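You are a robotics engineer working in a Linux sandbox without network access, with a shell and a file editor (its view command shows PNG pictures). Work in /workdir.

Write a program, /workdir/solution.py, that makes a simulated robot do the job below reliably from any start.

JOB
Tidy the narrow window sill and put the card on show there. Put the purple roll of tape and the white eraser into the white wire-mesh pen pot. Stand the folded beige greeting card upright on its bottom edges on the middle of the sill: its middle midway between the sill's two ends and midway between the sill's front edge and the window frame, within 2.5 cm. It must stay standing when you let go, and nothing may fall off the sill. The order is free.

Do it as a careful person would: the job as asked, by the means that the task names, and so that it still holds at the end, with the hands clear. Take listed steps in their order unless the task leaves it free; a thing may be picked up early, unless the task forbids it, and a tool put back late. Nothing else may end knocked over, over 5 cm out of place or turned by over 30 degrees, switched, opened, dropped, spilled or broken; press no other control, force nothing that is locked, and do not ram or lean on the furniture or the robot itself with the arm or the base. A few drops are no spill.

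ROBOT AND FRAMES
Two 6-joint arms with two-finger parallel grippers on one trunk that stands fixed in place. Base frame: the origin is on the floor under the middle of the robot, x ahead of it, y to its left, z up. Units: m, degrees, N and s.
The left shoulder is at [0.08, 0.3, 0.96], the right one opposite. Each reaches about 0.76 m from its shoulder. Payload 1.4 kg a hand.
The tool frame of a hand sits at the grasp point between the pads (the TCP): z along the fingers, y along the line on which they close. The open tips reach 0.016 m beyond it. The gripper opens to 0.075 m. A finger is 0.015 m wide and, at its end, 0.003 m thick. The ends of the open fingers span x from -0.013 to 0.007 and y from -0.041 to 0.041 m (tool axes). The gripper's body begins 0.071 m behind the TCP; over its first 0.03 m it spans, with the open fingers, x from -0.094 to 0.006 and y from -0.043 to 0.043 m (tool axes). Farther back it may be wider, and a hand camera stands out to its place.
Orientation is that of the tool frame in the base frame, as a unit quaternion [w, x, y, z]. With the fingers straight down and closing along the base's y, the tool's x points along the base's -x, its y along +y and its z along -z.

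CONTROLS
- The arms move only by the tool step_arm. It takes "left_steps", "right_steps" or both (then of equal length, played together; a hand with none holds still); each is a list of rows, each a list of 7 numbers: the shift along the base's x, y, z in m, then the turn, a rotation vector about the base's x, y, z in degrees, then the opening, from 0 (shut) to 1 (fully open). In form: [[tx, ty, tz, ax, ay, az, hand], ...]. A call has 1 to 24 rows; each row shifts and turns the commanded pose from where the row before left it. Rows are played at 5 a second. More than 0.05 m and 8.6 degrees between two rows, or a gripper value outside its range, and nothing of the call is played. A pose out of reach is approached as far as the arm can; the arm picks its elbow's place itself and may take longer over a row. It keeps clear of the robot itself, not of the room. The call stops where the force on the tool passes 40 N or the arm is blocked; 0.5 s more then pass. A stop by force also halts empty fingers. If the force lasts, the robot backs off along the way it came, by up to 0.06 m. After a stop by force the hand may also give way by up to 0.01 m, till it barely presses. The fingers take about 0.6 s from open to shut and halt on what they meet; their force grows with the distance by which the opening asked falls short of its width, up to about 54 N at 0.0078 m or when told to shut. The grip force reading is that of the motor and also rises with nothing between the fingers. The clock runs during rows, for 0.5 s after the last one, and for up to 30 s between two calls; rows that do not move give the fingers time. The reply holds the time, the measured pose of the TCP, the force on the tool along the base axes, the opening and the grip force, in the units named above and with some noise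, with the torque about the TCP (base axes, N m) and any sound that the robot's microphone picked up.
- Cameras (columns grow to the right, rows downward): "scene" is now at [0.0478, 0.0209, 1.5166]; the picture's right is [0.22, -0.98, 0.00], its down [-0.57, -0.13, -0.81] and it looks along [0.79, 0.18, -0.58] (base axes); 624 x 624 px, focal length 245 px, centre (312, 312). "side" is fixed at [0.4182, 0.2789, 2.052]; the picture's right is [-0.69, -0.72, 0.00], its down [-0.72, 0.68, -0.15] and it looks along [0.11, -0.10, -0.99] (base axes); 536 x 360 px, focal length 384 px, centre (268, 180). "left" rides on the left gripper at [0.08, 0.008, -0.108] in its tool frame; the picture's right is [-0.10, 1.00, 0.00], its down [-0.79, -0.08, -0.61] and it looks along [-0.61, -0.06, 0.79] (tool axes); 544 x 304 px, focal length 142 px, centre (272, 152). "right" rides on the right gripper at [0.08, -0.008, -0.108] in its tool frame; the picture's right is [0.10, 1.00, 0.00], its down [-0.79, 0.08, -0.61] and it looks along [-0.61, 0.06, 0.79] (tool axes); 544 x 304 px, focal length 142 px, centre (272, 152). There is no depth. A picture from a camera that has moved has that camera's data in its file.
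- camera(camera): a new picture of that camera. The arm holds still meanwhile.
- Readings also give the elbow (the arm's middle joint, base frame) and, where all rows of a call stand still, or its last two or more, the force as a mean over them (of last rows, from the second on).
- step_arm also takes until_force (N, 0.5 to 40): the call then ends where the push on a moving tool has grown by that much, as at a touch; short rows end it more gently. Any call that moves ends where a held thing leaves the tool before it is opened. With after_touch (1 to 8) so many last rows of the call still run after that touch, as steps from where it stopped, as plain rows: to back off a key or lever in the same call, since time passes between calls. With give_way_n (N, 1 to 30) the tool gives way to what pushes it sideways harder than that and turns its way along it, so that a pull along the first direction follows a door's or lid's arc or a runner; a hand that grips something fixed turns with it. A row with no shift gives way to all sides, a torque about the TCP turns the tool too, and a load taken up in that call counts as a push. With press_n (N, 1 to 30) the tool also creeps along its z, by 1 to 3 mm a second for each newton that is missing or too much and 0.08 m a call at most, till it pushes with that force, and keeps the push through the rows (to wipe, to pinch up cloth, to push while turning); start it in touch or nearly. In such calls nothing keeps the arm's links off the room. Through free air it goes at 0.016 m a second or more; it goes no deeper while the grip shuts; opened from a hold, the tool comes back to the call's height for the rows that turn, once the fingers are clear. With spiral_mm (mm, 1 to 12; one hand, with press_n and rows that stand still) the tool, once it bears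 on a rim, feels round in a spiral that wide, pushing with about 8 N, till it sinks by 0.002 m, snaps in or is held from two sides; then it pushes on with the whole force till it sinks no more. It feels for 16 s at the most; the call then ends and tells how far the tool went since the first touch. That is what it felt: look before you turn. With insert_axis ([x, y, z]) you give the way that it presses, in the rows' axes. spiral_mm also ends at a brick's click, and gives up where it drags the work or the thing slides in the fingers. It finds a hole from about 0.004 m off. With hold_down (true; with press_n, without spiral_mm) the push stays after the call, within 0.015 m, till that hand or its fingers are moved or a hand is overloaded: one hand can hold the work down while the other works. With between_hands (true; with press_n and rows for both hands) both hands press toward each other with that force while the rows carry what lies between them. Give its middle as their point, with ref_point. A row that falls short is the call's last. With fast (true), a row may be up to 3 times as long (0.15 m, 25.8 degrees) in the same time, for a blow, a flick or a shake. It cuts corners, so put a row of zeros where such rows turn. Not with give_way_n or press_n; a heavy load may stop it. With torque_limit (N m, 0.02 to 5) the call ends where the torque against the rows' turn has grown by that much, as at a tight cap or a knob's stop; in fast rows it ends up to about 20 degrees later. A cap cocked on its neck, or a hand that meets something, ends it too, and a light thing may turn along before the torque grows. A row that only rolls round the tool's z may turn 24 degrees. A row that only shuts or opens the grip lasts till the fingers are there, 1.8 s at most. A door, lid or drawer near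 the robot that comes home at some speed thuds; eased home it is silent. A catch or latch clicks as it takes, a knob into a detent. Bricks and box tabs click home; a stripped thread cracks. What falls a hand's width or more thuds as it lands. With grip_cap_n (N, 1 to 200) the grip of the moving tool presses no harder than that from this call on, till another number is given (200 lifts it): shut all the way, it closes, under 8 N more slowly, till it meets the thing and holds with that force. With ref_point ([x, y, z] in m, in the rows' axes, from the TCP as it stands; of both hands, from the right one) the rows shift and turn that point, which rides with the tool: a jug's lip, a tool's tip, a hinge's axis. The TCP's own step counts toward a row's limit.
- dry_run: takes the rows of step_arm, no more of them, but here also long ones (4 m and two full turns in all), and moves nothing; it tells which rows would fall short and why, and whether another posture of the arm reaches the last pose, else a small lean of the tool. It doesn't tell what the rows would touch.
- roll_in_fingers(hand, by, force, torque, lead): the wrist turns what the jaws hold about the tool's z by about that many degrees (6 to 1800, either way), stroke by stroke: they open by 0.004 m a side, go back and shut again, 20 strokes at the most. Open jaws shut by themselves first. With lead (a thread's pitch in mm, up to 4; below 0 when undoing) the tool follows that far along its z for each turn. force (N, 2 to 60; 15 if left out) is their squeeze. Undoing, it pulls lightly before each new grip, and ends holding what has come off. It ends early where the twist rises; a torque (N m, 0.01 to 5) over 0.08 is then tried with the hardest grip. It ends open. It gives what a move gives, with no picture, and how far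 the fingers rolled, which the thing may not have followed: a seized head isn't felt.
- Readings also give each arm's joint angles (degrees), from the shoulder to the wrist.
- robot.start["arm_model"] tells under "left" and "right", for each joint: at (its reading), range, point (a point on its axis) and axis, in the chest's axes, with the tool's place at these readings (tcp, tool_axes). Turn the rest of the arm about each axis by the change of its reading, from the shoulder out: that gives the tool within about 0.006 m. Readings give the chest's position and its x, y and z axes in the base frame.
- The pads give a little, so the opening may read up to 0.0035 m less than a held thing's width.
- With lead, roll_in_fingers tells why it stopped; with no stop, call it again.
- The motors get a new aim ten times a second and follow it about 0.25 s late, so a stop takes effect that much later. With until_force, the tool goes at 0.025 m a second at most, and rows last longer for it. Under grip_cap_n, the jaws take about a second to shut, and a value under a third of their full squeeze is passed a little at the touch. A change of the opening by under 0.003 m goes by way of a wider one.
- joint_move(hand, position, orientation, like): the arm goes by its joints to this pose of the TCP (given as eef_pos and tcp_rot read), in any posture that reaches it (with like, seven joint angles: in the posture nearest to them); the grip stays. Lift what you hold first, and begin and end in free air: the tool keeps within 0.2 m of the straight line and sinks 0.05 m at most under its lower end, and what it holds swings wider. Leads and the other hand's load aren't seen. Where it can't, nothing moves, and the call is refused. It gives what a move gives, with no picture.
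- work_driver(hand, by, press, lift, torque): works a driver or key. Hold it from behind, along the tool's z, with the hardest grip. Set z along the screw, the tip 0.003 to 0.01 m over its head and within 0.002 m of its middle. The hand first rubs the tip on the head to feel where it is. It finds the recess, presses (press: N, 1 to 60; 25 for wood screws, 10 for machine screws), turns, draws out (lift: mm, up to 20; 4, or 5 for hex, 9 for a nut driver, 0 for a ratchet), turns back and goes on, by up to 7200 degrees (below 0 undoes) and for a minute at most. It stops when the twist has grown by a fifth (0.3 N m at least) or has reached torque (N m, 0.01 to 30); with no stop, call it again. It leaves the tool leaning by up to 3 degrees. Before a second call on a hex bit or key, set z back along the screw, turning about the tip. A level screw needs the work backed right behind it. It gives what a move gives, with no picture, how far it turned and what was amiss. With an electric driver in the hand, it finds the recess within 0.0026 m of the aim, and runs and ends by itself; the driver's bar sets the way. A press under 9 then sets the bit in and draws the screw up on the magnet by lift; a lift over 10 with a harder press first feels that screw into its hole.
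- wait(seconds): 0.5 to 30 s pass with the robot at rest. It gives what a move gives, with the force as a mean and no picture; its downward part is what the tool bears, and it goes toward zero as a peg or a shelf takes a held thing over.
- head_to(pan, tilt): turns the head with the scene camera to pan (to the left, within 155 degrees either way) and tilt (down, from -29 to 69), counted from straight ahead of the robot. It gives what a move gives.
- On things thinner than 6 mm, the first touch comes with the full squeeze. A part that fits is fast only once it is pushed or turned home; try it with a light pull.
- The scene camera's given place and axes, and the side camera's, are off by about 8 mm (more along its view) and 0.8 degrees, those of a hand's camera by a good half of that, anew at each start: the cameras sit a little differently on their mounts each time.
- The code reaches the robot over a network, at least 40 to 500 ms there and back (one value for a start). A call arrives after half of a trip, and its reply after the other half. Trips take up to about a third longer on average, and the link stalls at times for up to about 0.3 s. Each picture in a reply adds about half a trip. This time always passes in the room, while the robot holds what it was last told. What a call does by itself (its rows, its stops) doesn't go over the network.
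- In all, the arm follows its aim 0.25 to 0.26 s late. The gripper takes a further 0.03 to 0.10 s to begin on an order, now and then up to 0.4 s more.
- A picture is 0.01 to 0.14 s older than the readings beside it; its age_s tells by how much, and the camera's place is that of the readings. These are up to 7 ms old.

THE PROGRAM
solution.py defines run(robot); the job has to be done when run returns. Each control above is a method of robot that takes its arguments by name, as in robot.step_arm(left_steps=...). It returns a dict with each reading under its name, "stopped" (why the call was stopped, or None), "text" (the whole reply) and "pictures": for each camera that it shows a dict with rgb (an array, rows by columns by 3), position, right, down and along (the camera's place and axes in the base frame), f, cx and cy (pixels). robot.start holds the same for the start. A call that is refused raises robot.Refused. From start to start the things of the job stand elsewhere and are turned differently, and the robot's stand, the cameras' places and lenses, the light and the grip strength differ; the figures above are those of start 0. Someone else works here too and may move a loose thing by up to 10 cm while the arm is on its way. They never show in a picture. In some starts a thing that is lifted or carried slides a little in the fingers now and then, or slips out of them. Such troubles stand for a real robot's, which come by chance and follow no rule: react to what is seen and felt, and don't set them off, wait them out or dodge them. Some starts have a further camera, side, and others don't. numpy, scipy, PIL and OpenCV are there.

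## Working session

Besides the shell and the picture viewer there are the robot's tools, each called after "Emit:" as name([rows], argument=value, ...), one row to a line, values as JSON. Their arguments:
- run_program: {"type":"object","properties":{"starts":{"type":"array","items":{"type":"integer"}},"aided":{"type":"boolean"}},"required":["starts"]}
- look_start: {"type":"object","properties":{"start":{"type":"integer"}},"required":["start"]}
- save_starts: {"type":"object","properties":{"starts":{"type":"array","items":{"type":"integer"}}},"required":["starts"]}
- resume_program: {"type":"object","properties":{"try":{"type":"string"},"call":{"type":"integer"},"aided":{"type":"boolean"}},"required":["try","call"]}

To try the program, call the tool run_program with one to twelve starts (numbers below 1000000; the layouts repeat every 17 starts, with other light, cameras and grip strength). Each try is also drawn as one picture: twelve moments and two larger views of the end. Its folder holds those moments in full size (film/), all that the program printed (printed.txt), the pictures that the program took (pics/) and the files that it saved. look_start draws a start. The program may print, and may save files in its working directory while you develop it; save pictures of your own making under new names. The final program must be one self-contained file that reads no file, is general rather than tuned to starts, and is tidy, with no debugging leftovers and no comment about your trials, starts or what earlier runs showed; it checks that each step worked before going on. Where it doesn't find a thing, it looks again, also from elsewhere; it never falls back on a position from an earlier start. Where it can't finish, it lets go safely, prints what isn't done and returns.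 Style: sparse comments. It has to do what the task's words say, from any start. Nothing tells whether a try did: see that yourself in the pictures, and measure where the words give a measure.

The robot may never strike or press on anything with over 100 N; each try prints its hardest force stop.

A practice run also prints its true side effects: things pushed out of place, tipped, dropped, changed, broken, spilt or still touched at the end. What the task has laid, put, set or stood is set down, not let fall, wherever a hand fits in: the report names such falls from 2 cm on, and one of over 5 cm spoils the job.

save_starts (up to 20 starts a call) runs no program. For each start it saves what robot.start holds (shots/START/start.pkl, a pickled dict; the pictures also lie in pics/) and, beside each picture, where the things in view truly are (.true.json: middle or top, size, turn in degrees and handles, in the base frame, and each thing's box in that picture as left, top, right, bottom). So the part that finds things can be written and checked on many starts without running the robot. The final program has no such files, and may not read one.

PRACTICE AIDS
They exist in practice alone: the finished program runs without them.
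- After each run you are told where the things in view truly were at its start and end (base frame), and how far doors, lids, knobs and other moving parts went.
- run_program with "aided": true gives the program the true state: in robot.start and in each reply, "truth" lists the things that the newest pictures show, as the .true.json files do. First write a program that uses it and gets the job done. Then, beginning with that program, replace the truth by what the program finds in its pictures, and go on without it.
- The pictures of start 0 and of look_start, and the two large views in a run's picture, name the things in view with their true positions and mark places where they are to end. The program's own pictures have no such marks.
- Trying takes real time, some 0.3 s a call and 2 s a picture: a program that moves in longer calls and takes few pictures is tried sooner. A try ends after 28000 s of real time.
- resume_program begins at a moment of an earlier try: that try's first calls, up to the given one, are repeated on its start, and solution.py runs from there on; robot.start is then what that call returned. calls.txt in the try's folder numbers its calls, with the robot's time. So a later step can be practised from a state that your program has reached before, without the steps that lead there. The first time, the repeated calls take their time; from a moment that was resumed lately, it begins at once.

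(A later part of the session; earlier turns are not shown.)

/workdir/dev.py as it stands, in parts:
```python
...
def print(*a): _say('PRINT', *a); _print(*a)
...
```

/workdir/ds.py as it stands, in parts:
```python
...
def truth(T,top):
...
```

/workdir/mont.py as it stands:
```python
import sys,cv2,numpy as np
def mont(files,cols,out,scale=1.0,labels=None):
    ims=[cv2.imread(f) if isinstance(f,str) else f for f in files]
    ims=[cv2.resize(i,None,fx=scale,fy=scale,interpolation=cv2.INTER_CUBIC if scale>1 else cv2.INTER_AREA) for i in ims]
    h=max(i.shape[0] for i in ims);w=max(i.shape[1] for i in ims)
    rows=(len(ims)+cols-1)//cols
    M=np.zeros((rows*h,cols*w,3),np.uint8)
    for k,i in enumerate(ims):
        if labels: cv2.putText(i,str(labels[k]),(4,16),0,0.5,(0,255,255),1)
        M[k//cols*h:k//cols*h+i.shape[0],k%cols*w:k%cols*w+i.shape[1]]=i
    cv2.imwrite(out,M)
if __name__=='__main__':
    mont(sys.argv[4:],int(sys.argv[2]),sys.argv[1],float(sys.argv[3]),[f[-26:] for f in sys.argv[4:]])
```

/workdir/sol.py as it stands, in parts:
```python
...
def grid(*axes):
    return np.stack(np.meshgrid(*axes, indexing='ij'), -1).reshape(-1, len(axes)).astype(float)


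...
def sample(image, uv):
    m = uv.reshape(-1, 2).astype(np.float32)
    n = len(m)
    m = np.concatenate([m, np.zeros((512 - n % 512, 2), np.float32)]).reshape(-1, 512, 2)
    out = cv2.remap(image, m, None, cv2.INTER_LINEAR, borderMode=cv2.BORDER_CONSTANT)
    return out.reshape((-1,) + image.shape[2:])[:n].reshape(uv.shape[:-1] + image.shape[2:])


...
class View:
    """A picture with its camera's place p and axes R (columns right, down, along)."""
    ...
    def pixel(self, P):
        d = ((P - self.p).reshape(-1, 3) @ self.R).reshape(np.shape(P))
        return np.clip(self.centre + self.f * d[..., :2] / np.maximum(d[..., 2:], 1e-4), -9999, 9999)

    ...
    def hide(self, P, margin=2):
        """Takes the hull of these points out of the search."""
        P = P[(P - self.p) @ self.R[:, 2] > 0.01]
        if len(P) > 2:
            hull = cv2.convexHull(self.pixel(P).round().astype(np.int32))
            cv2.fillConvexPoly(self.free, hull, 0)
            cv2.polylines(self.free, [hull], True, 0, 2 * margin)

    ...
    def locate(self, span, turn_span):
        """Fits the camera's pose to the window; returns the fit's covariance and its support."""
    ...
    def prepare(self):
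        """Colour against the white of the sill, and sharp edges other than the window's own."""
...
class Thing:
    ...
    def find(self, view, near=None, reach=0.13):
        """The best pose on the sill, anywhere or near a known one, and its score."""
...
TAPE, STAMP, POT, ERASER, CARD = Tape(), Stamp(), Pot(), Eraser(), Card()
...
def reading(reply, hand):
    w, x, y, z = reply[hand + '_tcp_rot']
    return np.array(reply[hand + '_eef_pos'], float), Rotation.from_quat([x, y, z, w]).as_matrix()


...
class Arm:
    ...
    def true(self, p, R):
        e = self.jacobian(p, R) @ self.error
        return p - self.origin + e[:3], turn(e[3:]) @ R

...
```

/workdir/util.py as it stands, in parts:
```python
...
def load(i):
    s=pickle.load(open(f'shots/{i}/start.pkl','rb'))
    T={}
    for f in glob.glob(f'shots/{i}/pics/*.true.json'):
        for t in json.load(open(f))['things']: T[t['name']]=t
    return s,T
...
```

```bash
cd /workdir && python show.py -2 008_start31:4,7,35,37; grep -v "locate" runs/008_start31/trace.txt | cut -c1-190 | sed -n '131,260p'
```

```text
[77 152] move r (-123 -218 153)(4 33)(32) (-127 -428 105)(-15 55)(32) miss (-2.3 -0.5 4.5) (-0.1 0.2) 
[78 153] move r (-127 -428 105)(-15 55)(32) miss (0.8 -0.8 -4.1) (0.2 -0.5) 
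[79 154] move r (-127 -428 105)(-15 55)(32) miss (-1.1 0.3 2.0) (-0.3 0.3) 
[80 154] look right (-130 -421 106)(-15 55)(32) eye z 99
[80 154]   find card (-31 -465)(-0) 1.13  err(0 8)(-0)
[80 154] grasp card (-50 -442 105)(-58 65)(32) room 21
[81 158] move r (-130 -421 106)(-15 55)(32) (-79 -396 105)(-58 65)(32) miss (2.6 -0.7 -1.2) (0.5 -0.7) 
[82 158] look right (-75 -396 101)(-58 64)(32) eye z 75
[82 158]   find card (-30 -465)(-1) 1.08  err(1 8)(-1)
[82 158] grasp card (-50 -442 105)(-59 65)(32) room 21
[83 161] move r (-50 -442 105)(-59 65)(32) miss (-3.4 -1.6 0.2) (-0.4 -0.0) 
[84 162] move r (-50 -442 105)(-59 65)(32) miss (1.1 0.8 -0.3) (0.2 -0.2) 
[85 166] TRUE greeting card (-31 -473 74) -> (-28 -471 75) yaw 90.0 {'tilt': 0, 'foot_top_z': [0.95, 1.099], 'handles': [[0.55, -0.471, 1.09]]}
[85 166] fingers 0 w 0.2 56.1 (-47 -441 107)(-58 65)(0)
[86 167] fingers 0 w 0.2 55.7 (-47 -441 107)(-58 65)(0)
[87 168] move r (-50 -442 117)(-59 65)(32) miss (0.8 -0.3 -1.0) (0.1 0.2) w 0.2 inhand(-0 -6 -1)
[89 176] move r (-49 -442 116)(-58 65)(32) (-27 -12 117)(-23 65)(32) miss (-0.2 0.4 4.2) (0.1 0.0) w 0.2 inhand(0 -2 -4)
[90 177] move r (-27 -12 117)(-23 65)(32) miss (-0.9 -0.3 -3.7) (-0.2 -0.3) w 0.2 inhand(0 -1 -4)
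[91 178] move r (-27 -12 117)(-23 65)(32) miss (2.0 -0.6 1.7) (-0.0 0.4) w 0.2 inhand(-1 0 -5)
[92 178] look right (-26 -13 115)(-23 65)(0) eye z 86
[93 180] move r (-27 -12 117)(-23 65)(32) miss (-0.3 -1.2 -2.7) (-0.0 0.2) w 0.2 inhand(0 1 -1)
[94 181] move r (-27 -12 117)(-23 65)(32) miss (0.0 -1.3 5.1) (0.0 0.1) w 0.2 inhand(-0 1 -1)
[95 182] move r (-27 -12 117)(-23 65)(32) miss (-0.1 1.5 -0.9) (0.2 0.0) w 0.2 inhand(0 -1 -1)
[96 184] move r (-27 -12 103)(-23 65)(32) miss (1.5 -0.3 3.5) (-0.5 0.2) w 0.2 inhand(-1 1 -2)
[97 186] TRUE greeting card (-28 -471 75) -> (3 -19 74) yaw 125.0 {'tilt': 0, 'foot_top_z': [0.95, 1.098], 'handles': [[0.575, -0.003, 1.09]]}
[97 186] fingers 16 w 16.2 0.0 (-26 -14 107)(-23 65)(16)
[98 187] fingers 32 w 32.1 0.1 (-26 -14 106)(-23 65)(32)
[99 189] move r (-78 9 108)(-23 65)(32) miss (1.4 0.2 -0.6) (-0.4 -0.3) 
[100 193] move r (-76 9 107)(-23 65)(75) (-240 -313 129)(0 30)(75) miss (1.9 -3.5 2.5) (-0.6 -0.5) 
[101 196] move r (-310 -413 -111)(-20 0)(75) miss (1.6 -1.2 3.4) (0.1 -0.1) 
[103 197]   find stamp None 0.00 LOW 
[103 197]   find card (1 -20)(35) 1.10  err(-2 -2)(0)
[103 197]   find pen pot (14 224)(0) 0.35  err(2 1)(0)
[103 197] grasp card (2 25 105)(-55 65)(44) room 23
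[104 202] move l (-223 311 136)(0 30)(75) miss (2.6 -0.9 -1.0) (0.1 -0.0) 
[105 206] move l (-221 311 135)(0 30)(44) (-70 43 105)(-14 55)(44) miss (1.3 4.1 -0.1) (0.2 -0.6) 
[106 207] move l (-70 43 105)(-14 55)(44) miss (1.3 -0.7 1.1) (-0.1 0.3) 
[107 207] look left (-69 48 103)(-14 55)(44) eye z 103
[107 207]   find card (4 -21)(36) 0.92  err(1 -2)(1)
[107 207]   find pen pot (15 224)(0) 0.33  err(3 1)(0)
[107 207] grasp card (5 25 105)(-54 65)(44) room 20
[108 211] move l (-69 48 103)(-14 55)(44) (-27 70 105)(-54 65)(44) miss (1.7 -0.0 0.5) (-0.1 -0.1) 
[109 211] look left (-26 67 105)(-55 65)(44) eye z 82
[109 211]   find card (7 -21)(36) 0.94  err(4 -2)(1)
[109 211]   find pen pot (37 152)(0) 0.05 LOW err(25 -72)(0)
[109 211] grasp card (7 27 105)(-54 65)(44) room 18
[110 214] move l (7 27 105)(-54 65)(44) miss (-0.6 -0.4 0.3) (-0.0 0.2) 
[111 218] fingers 0 w 0.9 15.3 (6 26 106)(-54 65)(0)
[112 220] fingers 0 w 0.9 15.3 (6 26 105)(-54 65)(0)
[113 221] move l (7 27 117)(-54 65)(44) miss (0.3 1.2 -0.3) (0.2 0.1) w 0.9 inhand(-1 0 -1)
[114 224] move l (7 28 117)(-54 65)(44) (23 1 117)(-80 65)(44) miss (2.4 0.0 13.5) (-0.3 1.0) w 0.9 inhand(-9 2 -24)
[115 225] move l (23 1 117)(-80 65)(44) miss (-1.3 -1.4 -8.8) (-0.2 -0.7) w 0.9 inhand(-4 2 -3)
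[116 226] move l (23 1 117)(-80 65)(44) miss (-0.4 1.7 -7.5) (0.1 -0.7) w 0.9 inhand(-5 0 -3)
[117 227] move l (23 1 117)(-80 65)(44) miss (-1.4 -0.4 0.4) (0.1 -0.3) w 0.9 inhand(-4 2 -2)
[118 227] look left (21 2 114)(-80 64)(1) eye z 92
[119 229] move l (23 1 117)(-80 65)(44) miss (1.0 1.5 -0.2) (0.5 0.2) w 0.9 inhand(-4 -1 2)
[120 230] move l (23 1 103)(-80 65)(44) miss (-1.8 -2.9 1.1) (-0.4 -0.1) w 0.9 inhand(-1 1 2)
[121 232] TRUE greeting card (3 -19 74) -> (0 -43 74) yaw 99.0 {'tilt': 0, 'foot_top_z': [0.95, 1.098], 'handles': [[0.577, -0.038, 1.09]]}
[121 232] fingers 22 w 21.8 0.1 (21 -2 104)(-80 65)(22)
[122 233] fingers 44 w 43.9 0.1 (21 -2 109)(-80 65)(44)
[123 235] TRUE washi tape roll (10 222 14) -> (10 245 14) yaw -13.0 {'tilt': 0, 'foot_top_z': [0.954, 0.974]}
[123 235] TRUE pen pot (12 223 49) -> (14 245 49) yaw -69.0 {'tilt': 0, 'foot_top_z': [0.95, 1.048]}
[123 235] TRUE eraser (17 224 107) -> (18 245 107) yaw 174.0 {'tilt': 20, 'foot_top_z': [1.041, 1.073]}
[123 235] TRUE rubber stamp (11 223 63) -> (13 245 63) yaw 78.0 {'tilt': 0, 'foot_top_z': [0.974, 1.052], 'handles': [[0.563, 0.245, 1.035]]}
[123 235] move l (14 55 108)(-80 65)(44) miss (-0.8 -5.5 3.8) (-0.6 0.3) 
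[124 240] TRUE washi tape roll (10 245 14) -> (8 248 14) yaw -17.0 {'tilt': 0, 'foot_top_z': [0.954, 0.974]}
[124 240] TRUE pen pot (14 245 49) -> (13 248 49) yaw -73.0 {'tilt': 0, 'foot_top_z': [0.95, 1.048]}
[124 240] TRUE eraser (18 245 107) -> (17 248 107) yaw 170.0 {'tilt': 18, 'foot_top_z': [1.041, 1.072]}
[124 240] TRUE rubber stamp (13 245 63) -> (11 249 63) yaw 74.0 {'tilt': 0, 'foot_top_z': [0.974, 1.052], 'handles': [[0.561, 0.249, 1.035]]}
[124 240] move l (13 50 112)(-81 65)(75) (-220 315 131)(0 30)(75) miss (0.7 4.7 5.6) (-0.3 -0.1) 
[125 242] move l (-290 415 -109)(20 0)(75) miss (2.0 1.7 -2.0) (0.1 -0.4) 
[127 244]   find stamp None 0.00 LOW 
[127 244]   find card (-1 -44)(10) 1.15  err(-1 -1)(1)
[127 244]   find pen pot (14 249)(0) 0.35  err(1 1)(0)
[127 244] grasp card (-25 -24 105)(-47 65)(32) room 21
[128 248] move l (-220 315 131)(0 30)(75) miss (4.8 -1.0 1.3) (0.2 -0.0) 
[129 252] move l (-215 314 132)(0 30)(32) (-100 -24 105)(-0 55)(32) miss (3.1 2.5 0.3) (0.1 -0.3) 
[130 253] move l (-100 -24 105)(-0 55)(32) miss (-0.4 -1.0 -2.9) (-0.3 -0.1) 
[131 253] look left (-99 -25 103)(-0 55)(32) eye z 102
[131 253]   find card (-1 -44)(10) 1.10  err(-1 -2)(1)
[131 253] grasp card (-24 -25 105)(-48 65)(32) room 21
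[132 258] move l (-99 -25 103)(-0 55)(32) (-61 16 105)(-48 65)(32) miss (-0.1 3.0 -0.3) (0.2 -0.4) 
[133 259] move l (-61 16 105)(-48 65)(32) miss (0.7 0.0 0.8) (0.2 -0.0) 
[134 259] look left (-61 17 106)(-48 65)(32) eye z 83
[134 259]   find card (1 -42)(10) 1.06  err(1 1)(1)
[134 259] grasp card (-22 -23 105)(-48 65)(32) room 21
[135 262] move l (-22 -23 105)(-48 65)(32) miss (-0.3 0.6 2.6) (-0.1 0.6) 
[136 268] fingers 0 w 0.9 11.3 (-22 -23 108)(-48 66)(0)
[137 270] fingers 0 w 0.9 10.4 (-22 -23 108)(-48 66)(0)
[138 271] move l (-22 -23 117)(-48 65)(32) miss (0.0 -0.9 -2.5) (-0.3 0.1) w 0.9 inhand(-1 0 -3)
[139 273] move l (-22 -24 114)(-49 65)(32) (-17 23 117)(-58 65)(32) miss (1.4 -1.1 1.4) (0.2 -0.2) w 0.9 inhand(-3 -3 -3)
[140 273] look left (-17 19 118)(-58 65)(1) eye z 95
[141 275] move l (-17 23 117)(-58 65)(32) miss (-0.3 -0.9 0.8) (-0.1 -0.2) w 0.9 inhand(-2 -0 -4)
[142 276] move l (-17 23 103)(-58 65)(32) miss (0.7 -0.5 4.1) (-0.1 0.8) w 0.9 inhand(-1 -0 -3)
[143 278] TRUE greeting card (0 -43 74) -> (3 0 74) yaw 90.0 {'tilt': 0, 'foot_top_z': [0.95, 1.098], 'handles': [[0.58, 0.0, 1.09]]}
[143 278] fingers 16 w 16.0 0.1 (-17 23 107)(-58 66)(16)
[144 279] fingers 32 w 32.0 0.1 (-17 23 107)(-58 66)(32)
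[145 281] move l (-47 70 108)(-58 65)(32) miss (1.3 1.2 2.9) (0.3 0.5) 
[146 285] move l (-45 71 111)(-58 66)(75) (-218 316 131)(0 30)(75) miss (-0.3 0.7 0.9) (-0.4 -0.1) 
[147 288] move l (-288 416 -109)(20 0)(75) miss (2.6 1.4 -1.3) (0.0 -0.1) 
[149 289]   find stamp None 0.00 LOW 
[149 289]   find card (-1 0)(-1) 1.15  err(-4 0)(-1)
[149 289]   find pen pot (14 249)(0) 0.35  err(1 1)(0)
[149 289] PRINT not done: []
```

View /workdir/v/a.png

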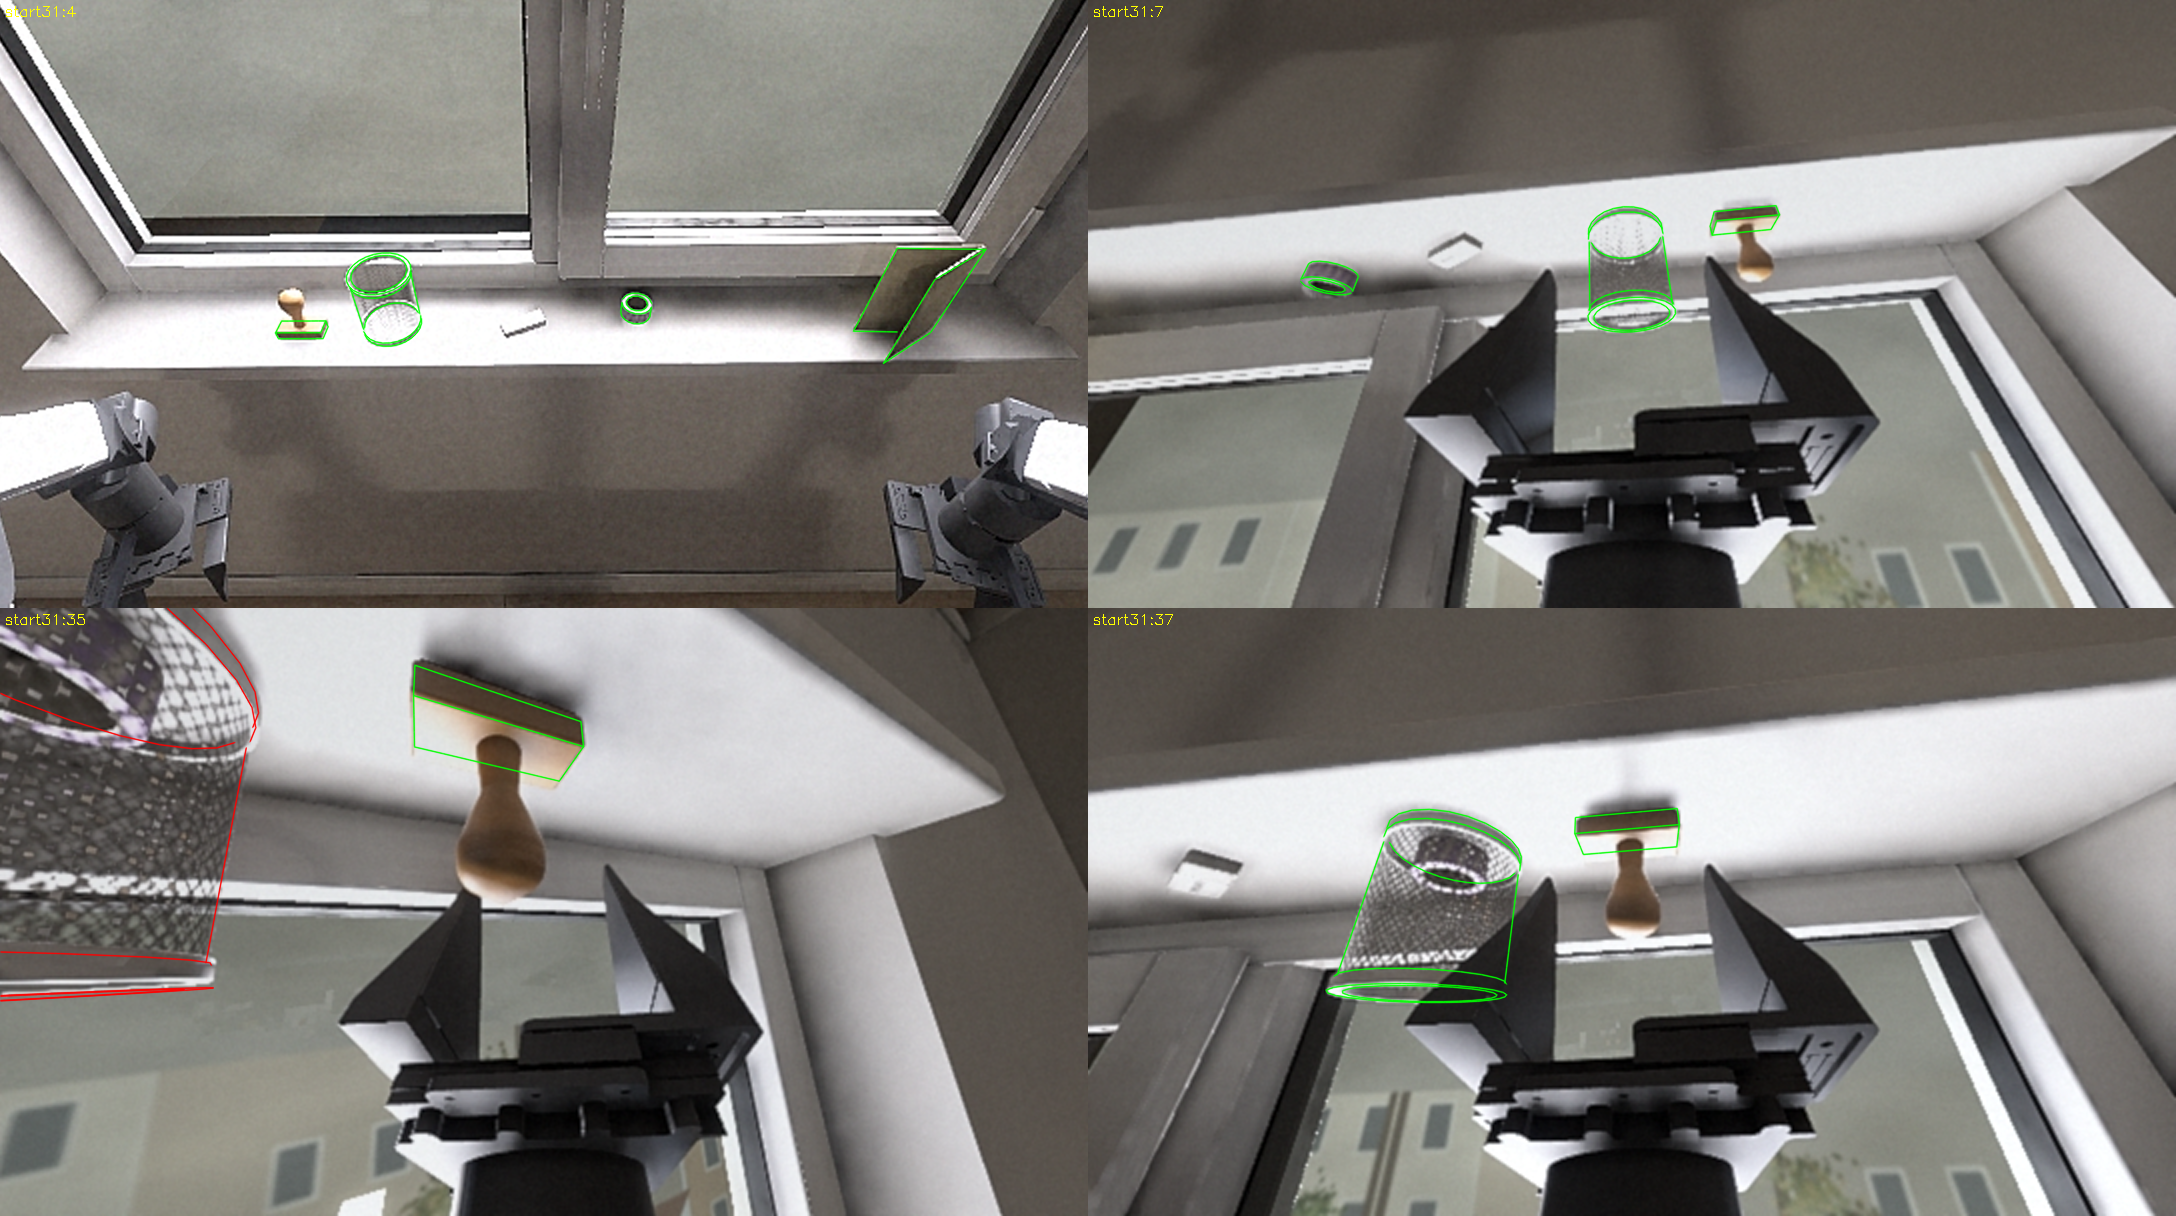

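```bash
cd /workdir && python - <<'E'
import pickle,numpy as np,glob,re
D=pickle.load(open('runs/008_start31/log.pkl','rb'))['log']
for n in list(range(8,13))+list(range(58,62))+list(range(112,121)):
    name,kw,r=D[n]
    if name!='step_arm': continue
    t=[x for x in r['truth'] if x['name']=='greeting card']
    print(n,len(kw['left_steps']),np.sum(kw['left_steps'],0)[:6].round(3),r['clock'],r['left_eef_pos'],r['left_joint angles'],r['left_force'],t and (t[0]['centre'],t[0].get('tilt')),{k:v['age_s'] for k,v in r['pictures'].items()})
E
```

```text
8 16 [ 6.9000e-02 -3.3000e-01 -1.6000e-02 -4.8950e+00 -3.2338e+01 -1.1148e+01] 21.2 [0.5021, -0.1067, 1.0846] [49.8, 40.7, 0.0, 44.4, 38.0, 122.1, 21.3] [-5.0, 7.8, -3.6] ([0.519, -0.473, 1.024], 0) {}
9 1 [-0.007  0.003  0.005 -0.089 -0.292 -0.285] 22.3 [0.496, -0.1062, 1.0733] [50.3, 39.2, 0.0, 48.9, 36.2, 122.4, 21.0] [8.0, -9.6, 4.1] ([0.519, -0.473, 1.024], 0) {}
10 1 [ 0.004  0.002  0.006 -0.882 -0.261  0.823] 23.3 [0.4966, -0.1052, 1.0895] [50.2, 39.1, 0.0, 46.3, 37.4, 122.7, 21.3] [4.0, -4.6, 2.0] ([0.519, -0.473, 1.024], 0) {}
11 1 [ 0.002 -0.003 -0.019  0.994  1.344 -0.629] 24.4 [0.4978, -0.1055, 1.0761] [50.0, 39.2, 0.0, 48.5, 36.1, 122.2, 21.3] [-5.7, 6.9, -2.2] ([0.519, -0.473, 1.024], 0) {}
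12 1 [-0.002 -0.001  0.008 -0.305 -0.448  0.093] 25.4 [0.4983, -0.1075, 1.0847] [50.1, 40.0, 0.0, 45.5, 37.6, 122.3, 21.3] [-5.2, 7.7, -4.7] ([0.519, -0.473, 1.024], 0) {}
58 2 [ 0.    -0.003 -0.01  -0.218  0.116  0.175] 109.2 [0.5555, 0.0364, 0.9871] [22.5, 43.1, 0.0, 50.8, 49.9, 62.1, -37.3] [3.8, -1.0, 1.5] ([0.519, -0.473, 1.024], 0) {}
59 5 [0. 0. 0. 0. 0. 0.] 113.1 [0.5553, 0.0363, 0.9849] [22.5, 42.9, 0.0, 51.7, 49.2, 62.0, -37.1] [-0.6, 1.0, -0.7] ([0.519, -0.473, 1.024], 0) {}
60 2 [ 0.001  0.     0.003  0.516  0.887 -0.048] 114.3 [0.5555, 0.0363, 1.0039] [22.4, 43.1, 0.0, 47.2, 52.6, 62.1, -37.1] [-8.5, 3.9, -3.4] ([0.519, -0.473, 1.024], 0) {}
61 17 [ 1.3000e-02  6.5000e-02 -9.0000e-03 -3.7930e+00  5.1900e+00  6.5327e+01] 119.0 [0.568, 0.1023, 0.9896] [23.8, 33.9, 0.0, 65.7, 39.3, 102.6, 17.3] [-3.7, 1.9, -1.1] ([0.519, -0.473, 1.024], 0) {}
112 3 [0. 0. 0. 0. 0. 0.] 219.6 [0.5475, 0.0268, 1.0735] [21.7, 21.2, 0.0, 83.0, 10.1, 59.7, -16.0] [-4.1, 2.0, -1.0] ([0.555, -0.018, 1.024], 0) {}
113 3 [ 0.001  0.002  0.012  0.031  0.199 -0.173] 221.1 [0.5484, 0.029, 1.0847] [21.4, 21.3, 0.0, 80.1, 13.2, 59.5, -16.0] [-5.8, 1.7, -3.9] ([0.555, -0.018, 1.035], 0) {}
114 9 [ 1.700e-02 -2.700e-02 -2.000e-03  1.672e+00 -9.480e-01 -2.604e+01] 223.8 [0.5676, 0.0024, 1.0966] [18.8, 47.6, 0.0, 31.7, 48.6, 35.8, -39.3] [-10.9, 2.6, -3.8] ([0.546, -0.038, 1.025], 1) {}
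115 1 [-0.004 -0.002 -0.01   0.715  1.894  0.524] 224.8 [0.5648, 0.0007, 1.0738] [19.0, 48.7, 0.0, 33.3, 49.5, 36.0, -38.5] [13.4, -2.6, 5.9] ([0.546, -0.039, 1.025], 2) {}
116 1 [ 2.000e-03  5.000e-03  1.400e-02 -5.800e-01 -2.297e+00  5.090e-01] 226.0 [0.5657, 0.0038, 1.0751] [18.7, 48.3, 0.0, 33.6, 49.6, 36.2, -38.8] [-7.3, 1.9, -5.1] ([0.546, -0.038, 1.026], 1) {}
117 1 [-0.002 -0.005  0.008 -0.544 -1.282 -0.431] 227.0 [0.5644, 0.0018, 1.0832] [19.0, 47.1, 0.0, 34.5, 48.4, 36.4, -38.7] [0.7, 0.0, -1.2] ([0.547, -0.038, 1.034], 0) {}
119 1 [ 0.005 -0.001 -0.004 -0.7    0.254 -0.481] 228.8 [0.5678, 0.0022, 1.0866] [18.8, 46.9, 0.0, 34.8, 46.8, 36.1, -38.3] [-11.3, 2.4, -5.6] ([0.55, -0.04, 1.038], 1) {}
120 4 [-0.004 -0.002 -0.005  0.016 -0.668 -0.786] 230.5 [0.5652, -0.0023, 1.0738] [19.3, 45.6, 0.0, 39.9, 43.8, 36.0, -38.7] [10.4, -2.1, 4.5] ([0.549, -0.042, 1.025], 1) {}
```

Emit:
save_starts(starts=[1000,1001,1002,1003,1004,1005,1006,1007,1008,1009,1010,1011,1012,1013,1014,1015,1016,1017,1018,1019])

```text
shots/1000: start.pkl, pics/000_scene.true.json, pics/000_right.true.json, pics/000_left.true.json, pics/000_side.true.json
shots/1001: start.pkl, pics/000_scene.true.json, pics/000_right.true.json, pics/000_left.true.json, pics/000_side.true.json
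shots/1002: start.pkl, pics/000_scene.true.json, pics/000_right.true.json, pics/000_left.true.json, pics/000_side.true.json
shots/1003: start.pkl, pics/000_scene.true.json, pics/000_right.true.json, pics/000_left.true.json, pics/000_side.true.json
shots/1004: start.pkl, pics/000_scene.true.json, pics/000_right.true.json, pics/000_left.true.json, pics/000_side.true.json
shots/1005: start.pkl, pics/000_scene.true.json, pics/000_right.true.json, pics/000_left.true.json, pics/000_side.true.json
shots/1006: start.pkl, pics/000_scene.true.json, pics/000_right.true.json, pics/000_left.true.json, pics/000_side.true.json
shots/1007: start.pkl, pics/000_scene.true.json, pics/000_right.true.json, pics/000_left.true.json, pics/000_side.true.json
shots/1008: start.pkl, pics/000_scene.true.json, pics/000_right.true.json, pics/000_left.true.json, pics/000_side.true.json
shots/1009: start.pkl, pics/000_scene.true.json, pics/000_right.true.json, pics/000_left.true.json, pics/000_side.true.json
shots/1010: start.pkl, pics/000_scene.true.json, pics/000_right.true.json, pics/000_left.true.json, pics/000_side.true.json
shots/1011: start.pkl, pics/000_scene.true.json, pics/000_right.true.json, pics/000_left.true.json, pics/000_side.true.json
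shots/1012: start.pkl, pics/000_scene.true.json, pics/000_right.true.json, pics/000_left.true.json, pics/000_side.true.json
shots/1013: start.pkl, pics/000_scene.true.json, pics/000_right.true.json, pics/000_left.true.json, pics/000_side.true.json
shots/1014: start.pkl, pics/000_scene.true.json, pics/000_right.true.json, pics/000_left.true.json, pics/000_side.true.json
shots/1015: start.pkl, pics/000_scene.true.json, pics/000_right.true.json, pics/000_left.true.json, pics/000_side.true.json
shots/1016: start.pkl, pics/000_scene.true.json, pics/000_right.true.json, pics/000_left.true.json, pics/000_side.true.json
shots/1017: start.pkl, pics/000_scene.true.json, pics/000_right.true.json, pics/000_left.true.json, pics/000_side.true.json
shots/1018: start.pkl, pics/000_scene.true.json, pics/000_right.true.json, pics/000_left.true.json, pics/000_side.true.json
shots/1019: start.pkl, pics/000_scene.true.json, pics/000_right.true.json, pics/000_left.true.json, pics/000_side.true.json
```

```bash
cd /workdir && cat ds.py util.py; ls shots | wc -l; ls shots/3 shots/3/pics; cat shots/3/pics/*scene.true.json | head -c 1800
```

```text
# dataset of located views with the truth
from util import *
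import sol
from sol import *
NAMES={TAPE:'washi tape roll',STAMP:'rubber stamp',POT:'pen pot',ERASER:'eraser',CARD:'greeting card'}
def truth(T,top):
    out={}
    for th,n in NAMES.items():
        if n in T:
            t=T[n];c=np.array(t['centre'])-top
            if abs(c[2]-th.height/2)<.004 or th is STAMP:
                out[th]=np.r_[c[:2],np.radians(t['yaw']-90) if th is CARD else np.radians(t['yaw']) if th is ERASER else 0]
    if POT in out:
        for th in (TAPE,ERASER):
            if th in out and np.linalg.norm((out[th]-out[POT])[:2])<.035: del out[th]
    return out
def views(pattern):
    for f in sorted(glob.glob(f'runs/{pattern}/log.pkl')):
        D=pickle.load(open(f,'rb'));T={}
        if 'truth' not in D['log'][0][2]: continue
        for n,(name,kw,r) in enumerate(D['log']):
            now={t['name']:t for t in r.get('truth',[])};T={**T,**now}
            if name=='camera' and n in D['views']:
                d=D['views'][n];V=View(r['pictures'][kw['camera']]);V.p,V.R=d['p'],d['R'];V.cam=kw['camera'];V.tag=f"{f[5:-8].replace('start','')}:{n}"
                if V.cam!='scene':
                    last=[x[2] for x in D['log'][:n] if x[0] in('step_arm','start')][-1]
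                    pic=r['pictures'][V.cam];p,R=reading(last,V.cam);R0=View(pic).R
                    R2=V.R@R0.T@R;p2=V.p-R2@((np.array(pic['position'])-p)@R)
                    hide_hand(V,p2,R2,last[V.cam+'_grip_width'])
                    if last[V.cam+'_grasp_force']>5: V.hide(grid([-.03,.035],[-.02,.02],[-.01,.035])@R2.T+p2)
                V.prepare();V.true=truth({k:v for k,v in T.items() if k in now or k=='rubber stamp'},np.array(T['window sill']['top']))
                V.all=truth(T,np.array(T['window sill']['top']))
                yield V
def judge(V,th):
    free=V.free.copy()
    for o,x in V.all.items():
        if o is not th and (th is not POT or o in(CARD,STAMP)): V.hide(o.place(o.hull,x))
    good=None
    if th in V.true:
        x=V.true[th];H=th.place(th.hull,x);vis=sample(V.free,V.pixel(H)).mean()
        if vis>.7 and (V.cam=='scene' or np.linalg.norm(H.mean(0)-V.p)<.33):
            y,s=th.find(V,x,.007)
            if y is not None:
                d=y-x;good=(s,np.r_[d[:2]*1000,np.degrees((d[2]+np.pi/2)%np.pi-np.pi/2)])
    if th in V.all:
        H=th.place(th.hull,V.all[th]);V.hide(H,3)
    y,s=th.find(V);V.free=free
    return good,(s,y)
def report(VS,th):
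    G=[];B=[]
    for V in VS:
        g,b=judge(V,th)
        if g:G.append((g[0],V.tag,V.cam[0],g[1].round(),round(V.p[2]*1000)))
        if b[1] is not None:B.append((b[0],V.tag,V.cam[0],(b[1][:2]*1000).round(),round(np.linalg.norm(b[1][:2]-V.p[:2])*1000)))
    G.sort(key=lambda g:g[0]);B.sort(key=lambda b:-b[0])
    print(th.name,len(G),'true pct',np.percentile([g[0] for g in G],[0,5,25,50]).round(2),'false pct',np.percentile([g[0] for g in B],[50,75,95,100]).round(2),'err',np.percentile(np.abs([g[3] for g in G]),[50,95,100],axis=0).T.tolist())
    return G,B
def lst(G,B,n=8):
    for g in G[:n]:print('  T %.2f'%g[0],*g[1:])
    for g in B[:n]:print('  F %.2f'%g[0],*g[1:])
import pickle,json,glob,sys,numpy as np,cv2
from mont import mont
def load(i):
    s=pickle.load(open(f'shots/{i}/start.pkl','rb'))
    T={}
    for f in glob.glob(f'shots/{i}/pics/*.true.json'):
        for t in json.load(open(f))['things']: T[t['name']]=t
    return s,T
def proj(p,P):
    d=np.asarray(P,float)-p['position']
    z=d@p['along']
    return np.stack([p['cx']+p['f']*(d@p['right'])/z,p['cy']+p['f']*(d@p['down'])/z],-1)
def rect(p,z,x0,x1,y0,y1,res):
    xs=np.arange(x1,x0,-res);ys=np.arange(y1,y0,-res)
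    X,Y=np.meshgrid(xs,ys,indexing='ij')
    uv=proj(p,np.stack([X,Y,np.full_like(X,z)],-1)).astype(np.float32)-0.5
    return cv2.remap(p['rgb'],uv[...,0],uv[...,1],cv2.INTER_CUBIC)
from scipy.spatial.transform import Rotation as Ro
np.set_printoptions(precision=4,suppress=True,linewidth=150)
def hp(r,h):
    q=r[h+'_tcp_rot'];return np.array(r[h+'_eef_pos']),Ro.from_quat([*q[1:],q[0]]).as_matrix()
def circ(c,r,z,n=32):
    a=np.linspace(0,2*np.pi,n+1);return np.c_[c[0]+r*np.cos(a),c[1]+r*np.sin(a),np.full(n+1,z)]
def wires(T):
    W=[]
    x,y,z=T['window sill']['top']
    ys=np.linspace(y-.694,y+.694,60)
    for dx,dz in ((-.0575,0),(.085,0)): W.append(np.c_[np.full(60,x+dx),ys,np.full(60,z+dz)])
    for n,t in T.items():
        if 'size' not in t or 'centre' not in t: continue
        c=np.array(t['centre']);sz=np.array(t['size'])
        if n in('pen pot','washi tape roll'):
            for k in(-1,1):W.append(circ(c,sz[0]/2,c[2]+k*sz[2]/2))
        else:
            R=Ro.from_euler('z',t['yaw'],degrees=True).as_matrix()
            if n=='greeting card':
                B=np.array([[.0525,-.028],[-.0525,-.028],[.0365,.028]])
                for k in(-1,1):W.append(c+np.c_[B,np.full(3,k*.074)]@R.T)
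                for b in B:W.append(c+np.array([[*b,-.074],[*b,.074]])@R.T)
            else:
                B=np.array([[1,1],[1,-1],[-1,-1],[-1,1],[1,1]])*sz[:2]/2
                for k in(-1,1)[:2 if n=='eraser' else 1]:W.append(c+np.c_[B,np.full(5,k*sz[2]/2)]@R.T)
    return W
def overlay(p,W,s=2,col=(0,255,0),im=None):
    if im is None: im=cv2.resize(p['rgb'][...,::-1],None,fx=s,fy=s,interpolation=cv2.INTER_CUBIC)
    for w in W:
        w=w[(w-p['position'])@p['along']>0.02]
        if len(w)>1:
            uv=(proj(p,w)*s-.5)*16
            cv2.polylines(im,[np.clip(uv,-1e6,1e6).round().astype(np.int32)],False,col,1,cv2.LINE_AA,4)
    return im
def views(run):
    L=pickle.load(open(f'runs/{run}/log.pkl','rb'))
    T={t['name']:t for t in L[0][1].get('truth',[])};last=dict(L[0][1]);out=[]
    for tag,r in L[1:]:
        T={**T,**{t['name']:t for t in r.get('truth',[])}}
        if 'left_eef_pos' in r: last={**last,**r}
        for c,p in r.get('pictures',{}).items(): out.append(dict(tag=tag,cam=c,p=p,T=T,r=last,run=run))
    return out
37
shots/3:
pics
start.pkl

shots/3/pics:
000_left.json
000_left.png
000_left.true.json
000_right.json
000_right.png
000_right.true.json
000_scene.json
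000_scene.png
000_scene.true.json
000_side.json
000_side.png
000_side.true.json
{"time_s": 0.0, "things": [{"name": "washi tape roll", "centre": [0.559, 0.003, 0.96], "size": [0.042, 0.042, 0.02], "yaw": -5.0, "tilt": 0, "foot_top_z": [0.95, 0.97], "box": [327, 303, 341, 317]}, {"name": "pen pot", "centre": [0.591, 0.338, 0.999], "size": [0.08, 0.08, 0.098], "yaw": -22.0, "tilt": 0, "foot_top_z": [0.95, 1.048], "box": [210, 263, 244, 304]}, {"name": "eraser", "centre": [0.594, 0.217, 0.956], "size": [0.062, 0.022, 0.012], "yaw": 139.0, "tilt": 0, "foot_top_z": [0.95, 0.962], "box": [258, 290, 278, 304]}, {"name": "greeting card", "centre": [0.567, -0.171, 1.024], "size": [0.105, 0.056, 0.148], "yaw": 90.0, "tilt": 0, "foot_top_z": [0.95, 1.098], "handles": [[0.595, -0.171, 1.09]], "box": [373, 269, 424, 321]}, {"name": "window sill", "top": [0.55, 0.05, 0.95], "size": [1.388, 0.115], "yaw": -90.0}, {"name": "rubber stamp", "centre": [0.55, 0.509, 0.989], "size": [0.062, 0.031, 0.078], "yaw": 90.0, "tilt": 0, "foot_top_z": [0.95, 1.028], "handles": [[0.55, 0.509, 1.011]], "box": [161, 280, 186, 303]}]}
```

Emit:
save_starts(starts=[1020,1021,1022,1023,1024,1025,1026,1027,1028,1029,1030,1031,1032,1033,1034,1035,1036,1037,1038,1039])

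```text
shots/1020: start.pkl, pics/000_scene.true.json, pics/000_right.true.json, pics/000_left.true.json, pics/000_side.true.json
shots/1021: start.pkl, pics/000_scene.true.json, pics/000_right.true.json, pics/000_left.true.json, pics/000_side.true.json
shots/1022: start.pkl, pics/000_scene.true.json, pics/000_right.true.json, pics/000_left.true.json, pics/000_side.true.json
shots/1023: start.pkl, pics/000_scene.true.json, pics/000_right.true.json, pics/000_left.true.json, pics/000_side.true.json
shots/1024: start.pkl, pics/000_scene.true.json, pics/000_right.true.json, pics/000_left.true.json, pics/000_side.true.json
shots/1025: start.pkl, pics/000_scene.true.json, pics/000_right.true.json, pics/000_left.true.json, pics/000_side.true.json
shots/1026: start.pkl, pics/000_scene.true.json, pics/000_right.true.json, pics/000_left.true.json, pics/000_side.true.json
shots/1027: start.pkl, pics/000_scene.true.json, pics/000_right.true.json, pics/000_left.true.json, pics/000_side.true.json
shots/1028: start.pkl, pics/000_scene.true.json, pics/000_right.true.json, pics/000_left.true.json, pics/000_side.true.json
shots/1029: start.pkl, pics/000_scene.true.json, pics/000_right.true.json, pics/000_left.true.json, pics/000_side.true.json
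shots/1030: start.pkl, pics/000_scene.true.json, pics/000_right.true.json, pics/000_left.true.json, pics/000_side.true.json
shots/1031: start.pkl, pics/000_scene.true.json, pics/000_right.true.json, pics/000_left.true.json, pics/000_side.true.json
shots/1032: start.pkl, pics/000_scene.true.json, pics/000_right.true.json, pics/000_left.true.json, pics/000_side.true.json
shots/1033: start.pkl, pics/000_scene.true.json, pics/000_right.true.json, pics/000_left.true.json, pics/000_side.true.json
shots/1034: start.pkl, pics/000_scene.true.json, pics/000_right.true.json, pics/000_left.true.json, pics/000_side.true.json
shots/1035: start.pkl, pics/000_scene.true.json, pics/000_right.true.json, pics/000_left.true.json, pics/000_side.true.json
shots/1036: start.pkl, pics/000_scene.true.json, pics/000_right.true.json, pics/000_left.true.json, pics/000_side.true.json
shots/1037: start.pkl, pics/000_scene.true.json, pics/000_right.true.json, pics/000_left.true.json, pics/000_side.true.json
shots/1038: start.pkl, pics/000_scene.true.json, pics/000_right.true.json, pics/000_left.true.json, pics/000_side.true.json
shots/1039: start.pkl, pics/000_scene.true.json, pics/000_right.true.json, pics/000_left.true.json, pics/000_side.true.json
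```

Emit:
save_starts(starts=[1040,1041,1042,1043,1044,1045,1046,1047,1048,1049,1050,1051,1052,1053,1054,1055,1056,1057,1058,1059])

```text
shots/1040: start.pkl, pics/000_scene.true.json, pics/000_right.true.json, pics/000_left.true.json, pics/000_side.true.json
shots/1041: start.pkl, pics/000_scene.true.json, pics/000_right.true.json, pics/000_left.true.json, pics/000_side.true.json
shots/1042: start.pkl, pics/000_scene.true.json, pics/000_right.true.json, pics/000_left.true.json, pics/000_side.true.json
shots/1043: start.pkl, pics/000_scene.true.json, pics/000_right.true.json, pics/000_left.true.json, pics/000_side.true.json
shots/1044: start.pkl, pics/000_scene.true.json, pics/000_right.true.json, pics/000_left.true.json, pics/000_side.true.json
shots/1045: start.pkl, pics/000_scene.true.json, pics/000_right.true.json, pics/000_left.true.json, pics/000_side.true.json
shots/1046: start.pkl, pics/000_scene.true.json, pics/000_right.true.json, pics/000_left.true.json, pics/000_side.true.json
shots/1047: start.pkl, pics/000_scene.true.json, pics/000_right.true.json, pics/000_left.true.json, pics/000_side.true.json
shots/1048: start.pkl, pics/000_scene.true.json, pics/000_right.true.json, pics/000_left.true.json, pics/000_side.true.json
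shots/1049: start.pkl, pics/000_scene.true.json, pics/000_right.true.json, pics/000_left.true.json, pics/000_side.true.json
shots/1050: start.pkl, pics/000_scene.true.json, pics/000_right.true.json, pics/000_left.true.json, pics/000_side.true.json
shots/1051: start.pkl, pics/000_scene.true.json, pics/000_right.true.json, pics/000_left.true.json, pics/000_side.true.json
shots/1052: start.pkl, pics/000_scene.true.json, pics/000_right.true.json, pics/000_left.true.json, pics/000_side.true.json
shots/1053: start.pkl, pics/000_scene.true.json, pics/000_right.true.json, pics/000_left.true.json, pics/000_side.true.json
shots/1054: start.pkl, pics/000_scene.true.json, pics/000_right.true.json, pics/000_left.true.json, pics/000_side.true.json
shots/1055: start.pkl, pics/000_scene.true.json, pics/000_right.true.json, pics/000_left.true.json, pics/000_side.true.json
shots/1056: start.pkl, pics/000_scene.true.json, pics/000_right.true.json, pics/000_left.true.json, pics/000_side.true.json
shots/1057: start.pkl, pics/000_scene.true.json, pics/000_right.true.json, pics/000_left.true.json, pics/000_side.true.json
shots/1058: start.pkl, pics/000_scene.true.json, pics/000_right.true.json, pics/000_left.true.json, pics/000_side.true.json
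shots/1059: start.pkl, pics/000_scene.true.json, pics/000_right.true.json, pics/000_left.true.json, pics/000_side.true.json
```

Emit:
save_starts(starts=[1060,1061,1062,1063,1064,1065,1066,1067,1068,1069,1070,1071,1072,1073,1074,1075,1076,1077,1078,1079])

```text
shots/1060: start.pkl, pics/000_scene.true.json, pics/000_right.true.json, pics/000_left.true.json, pics/000_side.true.json
shots/1061: start.pkl, pics/000_scene.true.json, pics/000_right.true.json, pics/000_left.true.json, pics/000_side.true.json
shots/1062: start.pkl, pics/000_scene.true.json, pics/000_right.true.json, pics/000_left.true.json, pics/000_side.true.json
shots/1063: start.pkl, pics/000_scene.true.json, pics/000_right.true.json, pics/000_left.true.json, pics/000_side.true.json
shots/1064: start.pkl, pics/000_scene.true.json, pics/000_right.true.json, pics/000_left.true.json, pics/000_side.true.json
shots/1065: start.pkl, pics/000_scene.true.json, pics/000_right.true.json, pics/000_left.true.json, pics/000_side.true.json
shots/1066: start.pkl, pics/000_scene.true.json, pics/000_right.true.json, pics/000_left.true.json, pics/000_side.true.json
shots/1067: start.pkl, pics/000_scene.true.json, pics/000_right.true.json, pics/000_left.true.json, pics/000_side.true.json
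shots/1068: start.pkl, pics/000_scene.true.json, pics/000_right.true.json, pics/000_left.true.json, pics/000_side.true.json
shots/1069: start.pkl, pics/000_scene.true.json, pics/000_right.true.json, pics/000_left.true.json, pics/000_side.true.json
shots/1070: start.pkl, pics/000_scene.true.json, pics/000_right.true.json, pics/000_left.true.json, pics/000_side.true.json
shots/1071: start.pkl, pics/000_scene.true.json, pics/000_right.true.json, pics/000_left.true.json, pics/000_side.true.json
shots/1072: start.pkl, pics/000_scene.true.json, pics/000_right.true.json, pics/000_left.true.json, pics/000_side.true.json
shots/1073: start.pkl, pics/000_scene.true.json, pics/000_right.true.json, pics/000_left.true.json, pics/000_side.true.json
shots/1074: start.pkl, pics/000_scene.true.json, pics/000_right.true.json, pics/000_left.true.json, pics/000_side.true.json
shots/1075: start.pkl, pics/000_scene.true.json, pics/000_right.true.json, pics/000_left.true.json, pics/000_side.true.json
shots/1076: start.pkl, pics/000_scene.true.json, pics/000_right.true.json, pics/000_left.true.json, pics/000_side.true.json
shots/1077: start.pkl, pics/000_scene.true.json, pics/000_right.true.json, pics/000_left.true.json, pics/000_side.true.json
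shots/1078: start.pkl, pics/000_scene.true.json, pics/000_right.true.json, pics/000_left.true.json, pics/000_side.true.json
shots/1079: start.pkl, pics/000_scene.true.json, pics/000_right.true.json, pics/000_left.true.json, pics/000_side.true.json
```

Emit:
save_starts(starts=[1080,1081,1082,1083,1084,1085,1086,1087,1088,1089,1090,1091,1092,1093,1094,1095,1096,1097,1098,1099])

```text
shots/1080: start.pkl, pics/000_scene.true.json, pics/000_right.true.json, pics/000_left.true.json, pics/000_side.true.json
shots/1081: start.pkl, pics/000_scene.true.json, pics/000_right.true.json, pics/000_left.true.json, pics/000_side.true.json
shots/1082: start.pkl, pics/000_scene.true.json, pics/000_right.true.json, pics/000_left.true.json, pics/000_side.true.json
shots/1083: start.pkl, pics/000_scene.true.json, pics/000_right.true.json, pics/000_left.true.json, pics/000_side.true.json
shots/1084: start.pkl, pics/000_scene.true.json, pics/000_right.true.json, pics/000_left.true.json, pics/000_side.true.json
shots/1085: start.pkl, pics/000_scene.true.json, pics/000_right.true.json, pics/000_left.true.json, pics/000_side.true.json
shots/1086: start.pkl, pics/000_scene.true.json, pics/000_right.true.json, pics/000_left.true.json, pics/000_side.true.json
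shots/1087: start.pkl, pics/000_scene.true.json, pics/000_right.true.json, pics/000_left.true.json, pics/000_side.true.json
shots/1088: start.pkl, pics/000_scene.true.json, pics/000_right.true.json, pics/000_left.true.json, pics/000_side.true.json
shots/1089: start.pkl, pics/000_scene.true.json, pics/000_right.true.json, pics/000_left.true.json, pics/000_side.true.json
shots/1090: start.pkl, pics/000_scene.true.json, pics/000_right.true.json, pics/000_left.true.json, pics/000_side.true.json
shots/1091: start.pkl, pics/000_scene.true.json, pics/000_right.true.json, pics/000_left.true.json, pics/000_side.true.json
shots/1092: start.pkl, pics/000_scene.true.json, pics/000_right.true.json, pics/000_left.true.json, pics/000_side.true.json
shots/1093: start.pkl, pics/000_scene.true.json, pics/000_right.true.json, pics/000_left.true.json, pics/000_side.true.json
shots/1094: start.pkl, pics/000_scene.true.json, pics/000_right.true.json, pics/000_left.true.json, pics/000_side.true.json
shots/1095: start.pkl, pics/000_scene.true.json, pics/000_right.true.json, pics/000_left.true.json, pics/000_side.true.json
shots/1096: start.pkl, pics/000_scene.true.json, pics/000_right.true.json, pics/000_left.true.json, pics/000_side.true.json
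shots/1097: start.pkl, pics/000_scene.true.json, pics/000_right.true.json, pics/000_left.true.json, pics/000_side.true.json
shots/1098: start.pkl, pics/000_scene.true.json, pics/000_right.true.json, pics/000_left.true.json, pics/000_side.true.json
shots/1099: start.pkl, pics/000_scene.true.json, pics/000_right.true.json, pics/000_left.true.json, pics/000_side.true.json
```

```bash
cd /workdir && cat >> ds.py <<'E'
def shot_views(ids):
    for i in ids:
        s,T=load(i);pic=s['pictures']['scene'];V=View(pic);top=np.array(T['window sill']['top']);given=V.p
        V.p=given-[.55,.05,.95];V.locate([.15,.25,.08],3);V.q=V.locate([.025]*3,3)[1];V.off=given-V.p-top
        for h in('left','right'):
            p,R=reading(s,h);el=np.array(s[h+'_elbow']);o=given-V.p;w=p+R@[-.044,0,-.24]
            ball=lambda c,r:c-o+grid([-r,r],[-r,r],[-r,r])*.8
            V.hide(np.r_[ball(el,.05),ball(w,.045)]);V.hide(np.r_[ball(w,.045),ball(p+R@[-.04,0,-.1],.055)]);V.hide(ball(p+R@[.08,0,-.11],.025));V.hide(np.r_[ball(el,.05),ball(el*[0,1,0]+[.08,0,1],.05)])
        V.prepare();V.cam='scene';V.tag=str(i)
        now={t['name']:t for t in json.load(open(f'shots/{i}/pics/000_scene.true.json'))['things']}
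        V.true=truth(now,top);V.all=truth(T,top)
        yield V
SHOTS=list(range(17))+list(range(1000,1100))
E
cat > t6.py <<'E'
from ds import *
ims=[];lab=[];Q=[]
for V in shot_views(SHOTS):
    Q.append((V.q,V.tag,(V.off*1000).round()))
    if STAMP in V.true:
        c=V.pixel(np.r_[V.true[STAMP][:2],.035]).round().astype(int)
        if sample(V.free,c[None]*1.)[0]>0 and c[0]>26:
            ims.append(cv2.resize(V.rgb[c[1]-20:c[1]+20,c[0]-25:c[0]+25,::-1],None,fx=3,fy=3,interpolation=cv2.INTER_CUBIC));lab.append(V.tag+' %.2f'%STAMP.find(V)[1])
print(sorted(Q,key=lambda q:q[0])[:6]);print(np.abs([q[2] for q in Q]).max(0),len(ims))
mont(ims,13,'v/a.png',1,lab)
E
python t6.py
```

```text
[(np.float64(5.362915349491446), '1081', array([-2.,  1., -3.])), (np.float64(5.390040981377087), '1042', array([-3., -4., 10.])), (np.float64(5.419686031671567), '1059', array([-7.,  4.,  2.])), (np.float64(6.055730310098268), '1008', array([  2.,  16., -14.])), (np.float64(6.083220827477181), '14', array([-4.,  2., 10.])), (np.float64(6.112111633225716), '1009', array([-9.,  5.,  4.]))]
[18. 16. 18.] 60
```

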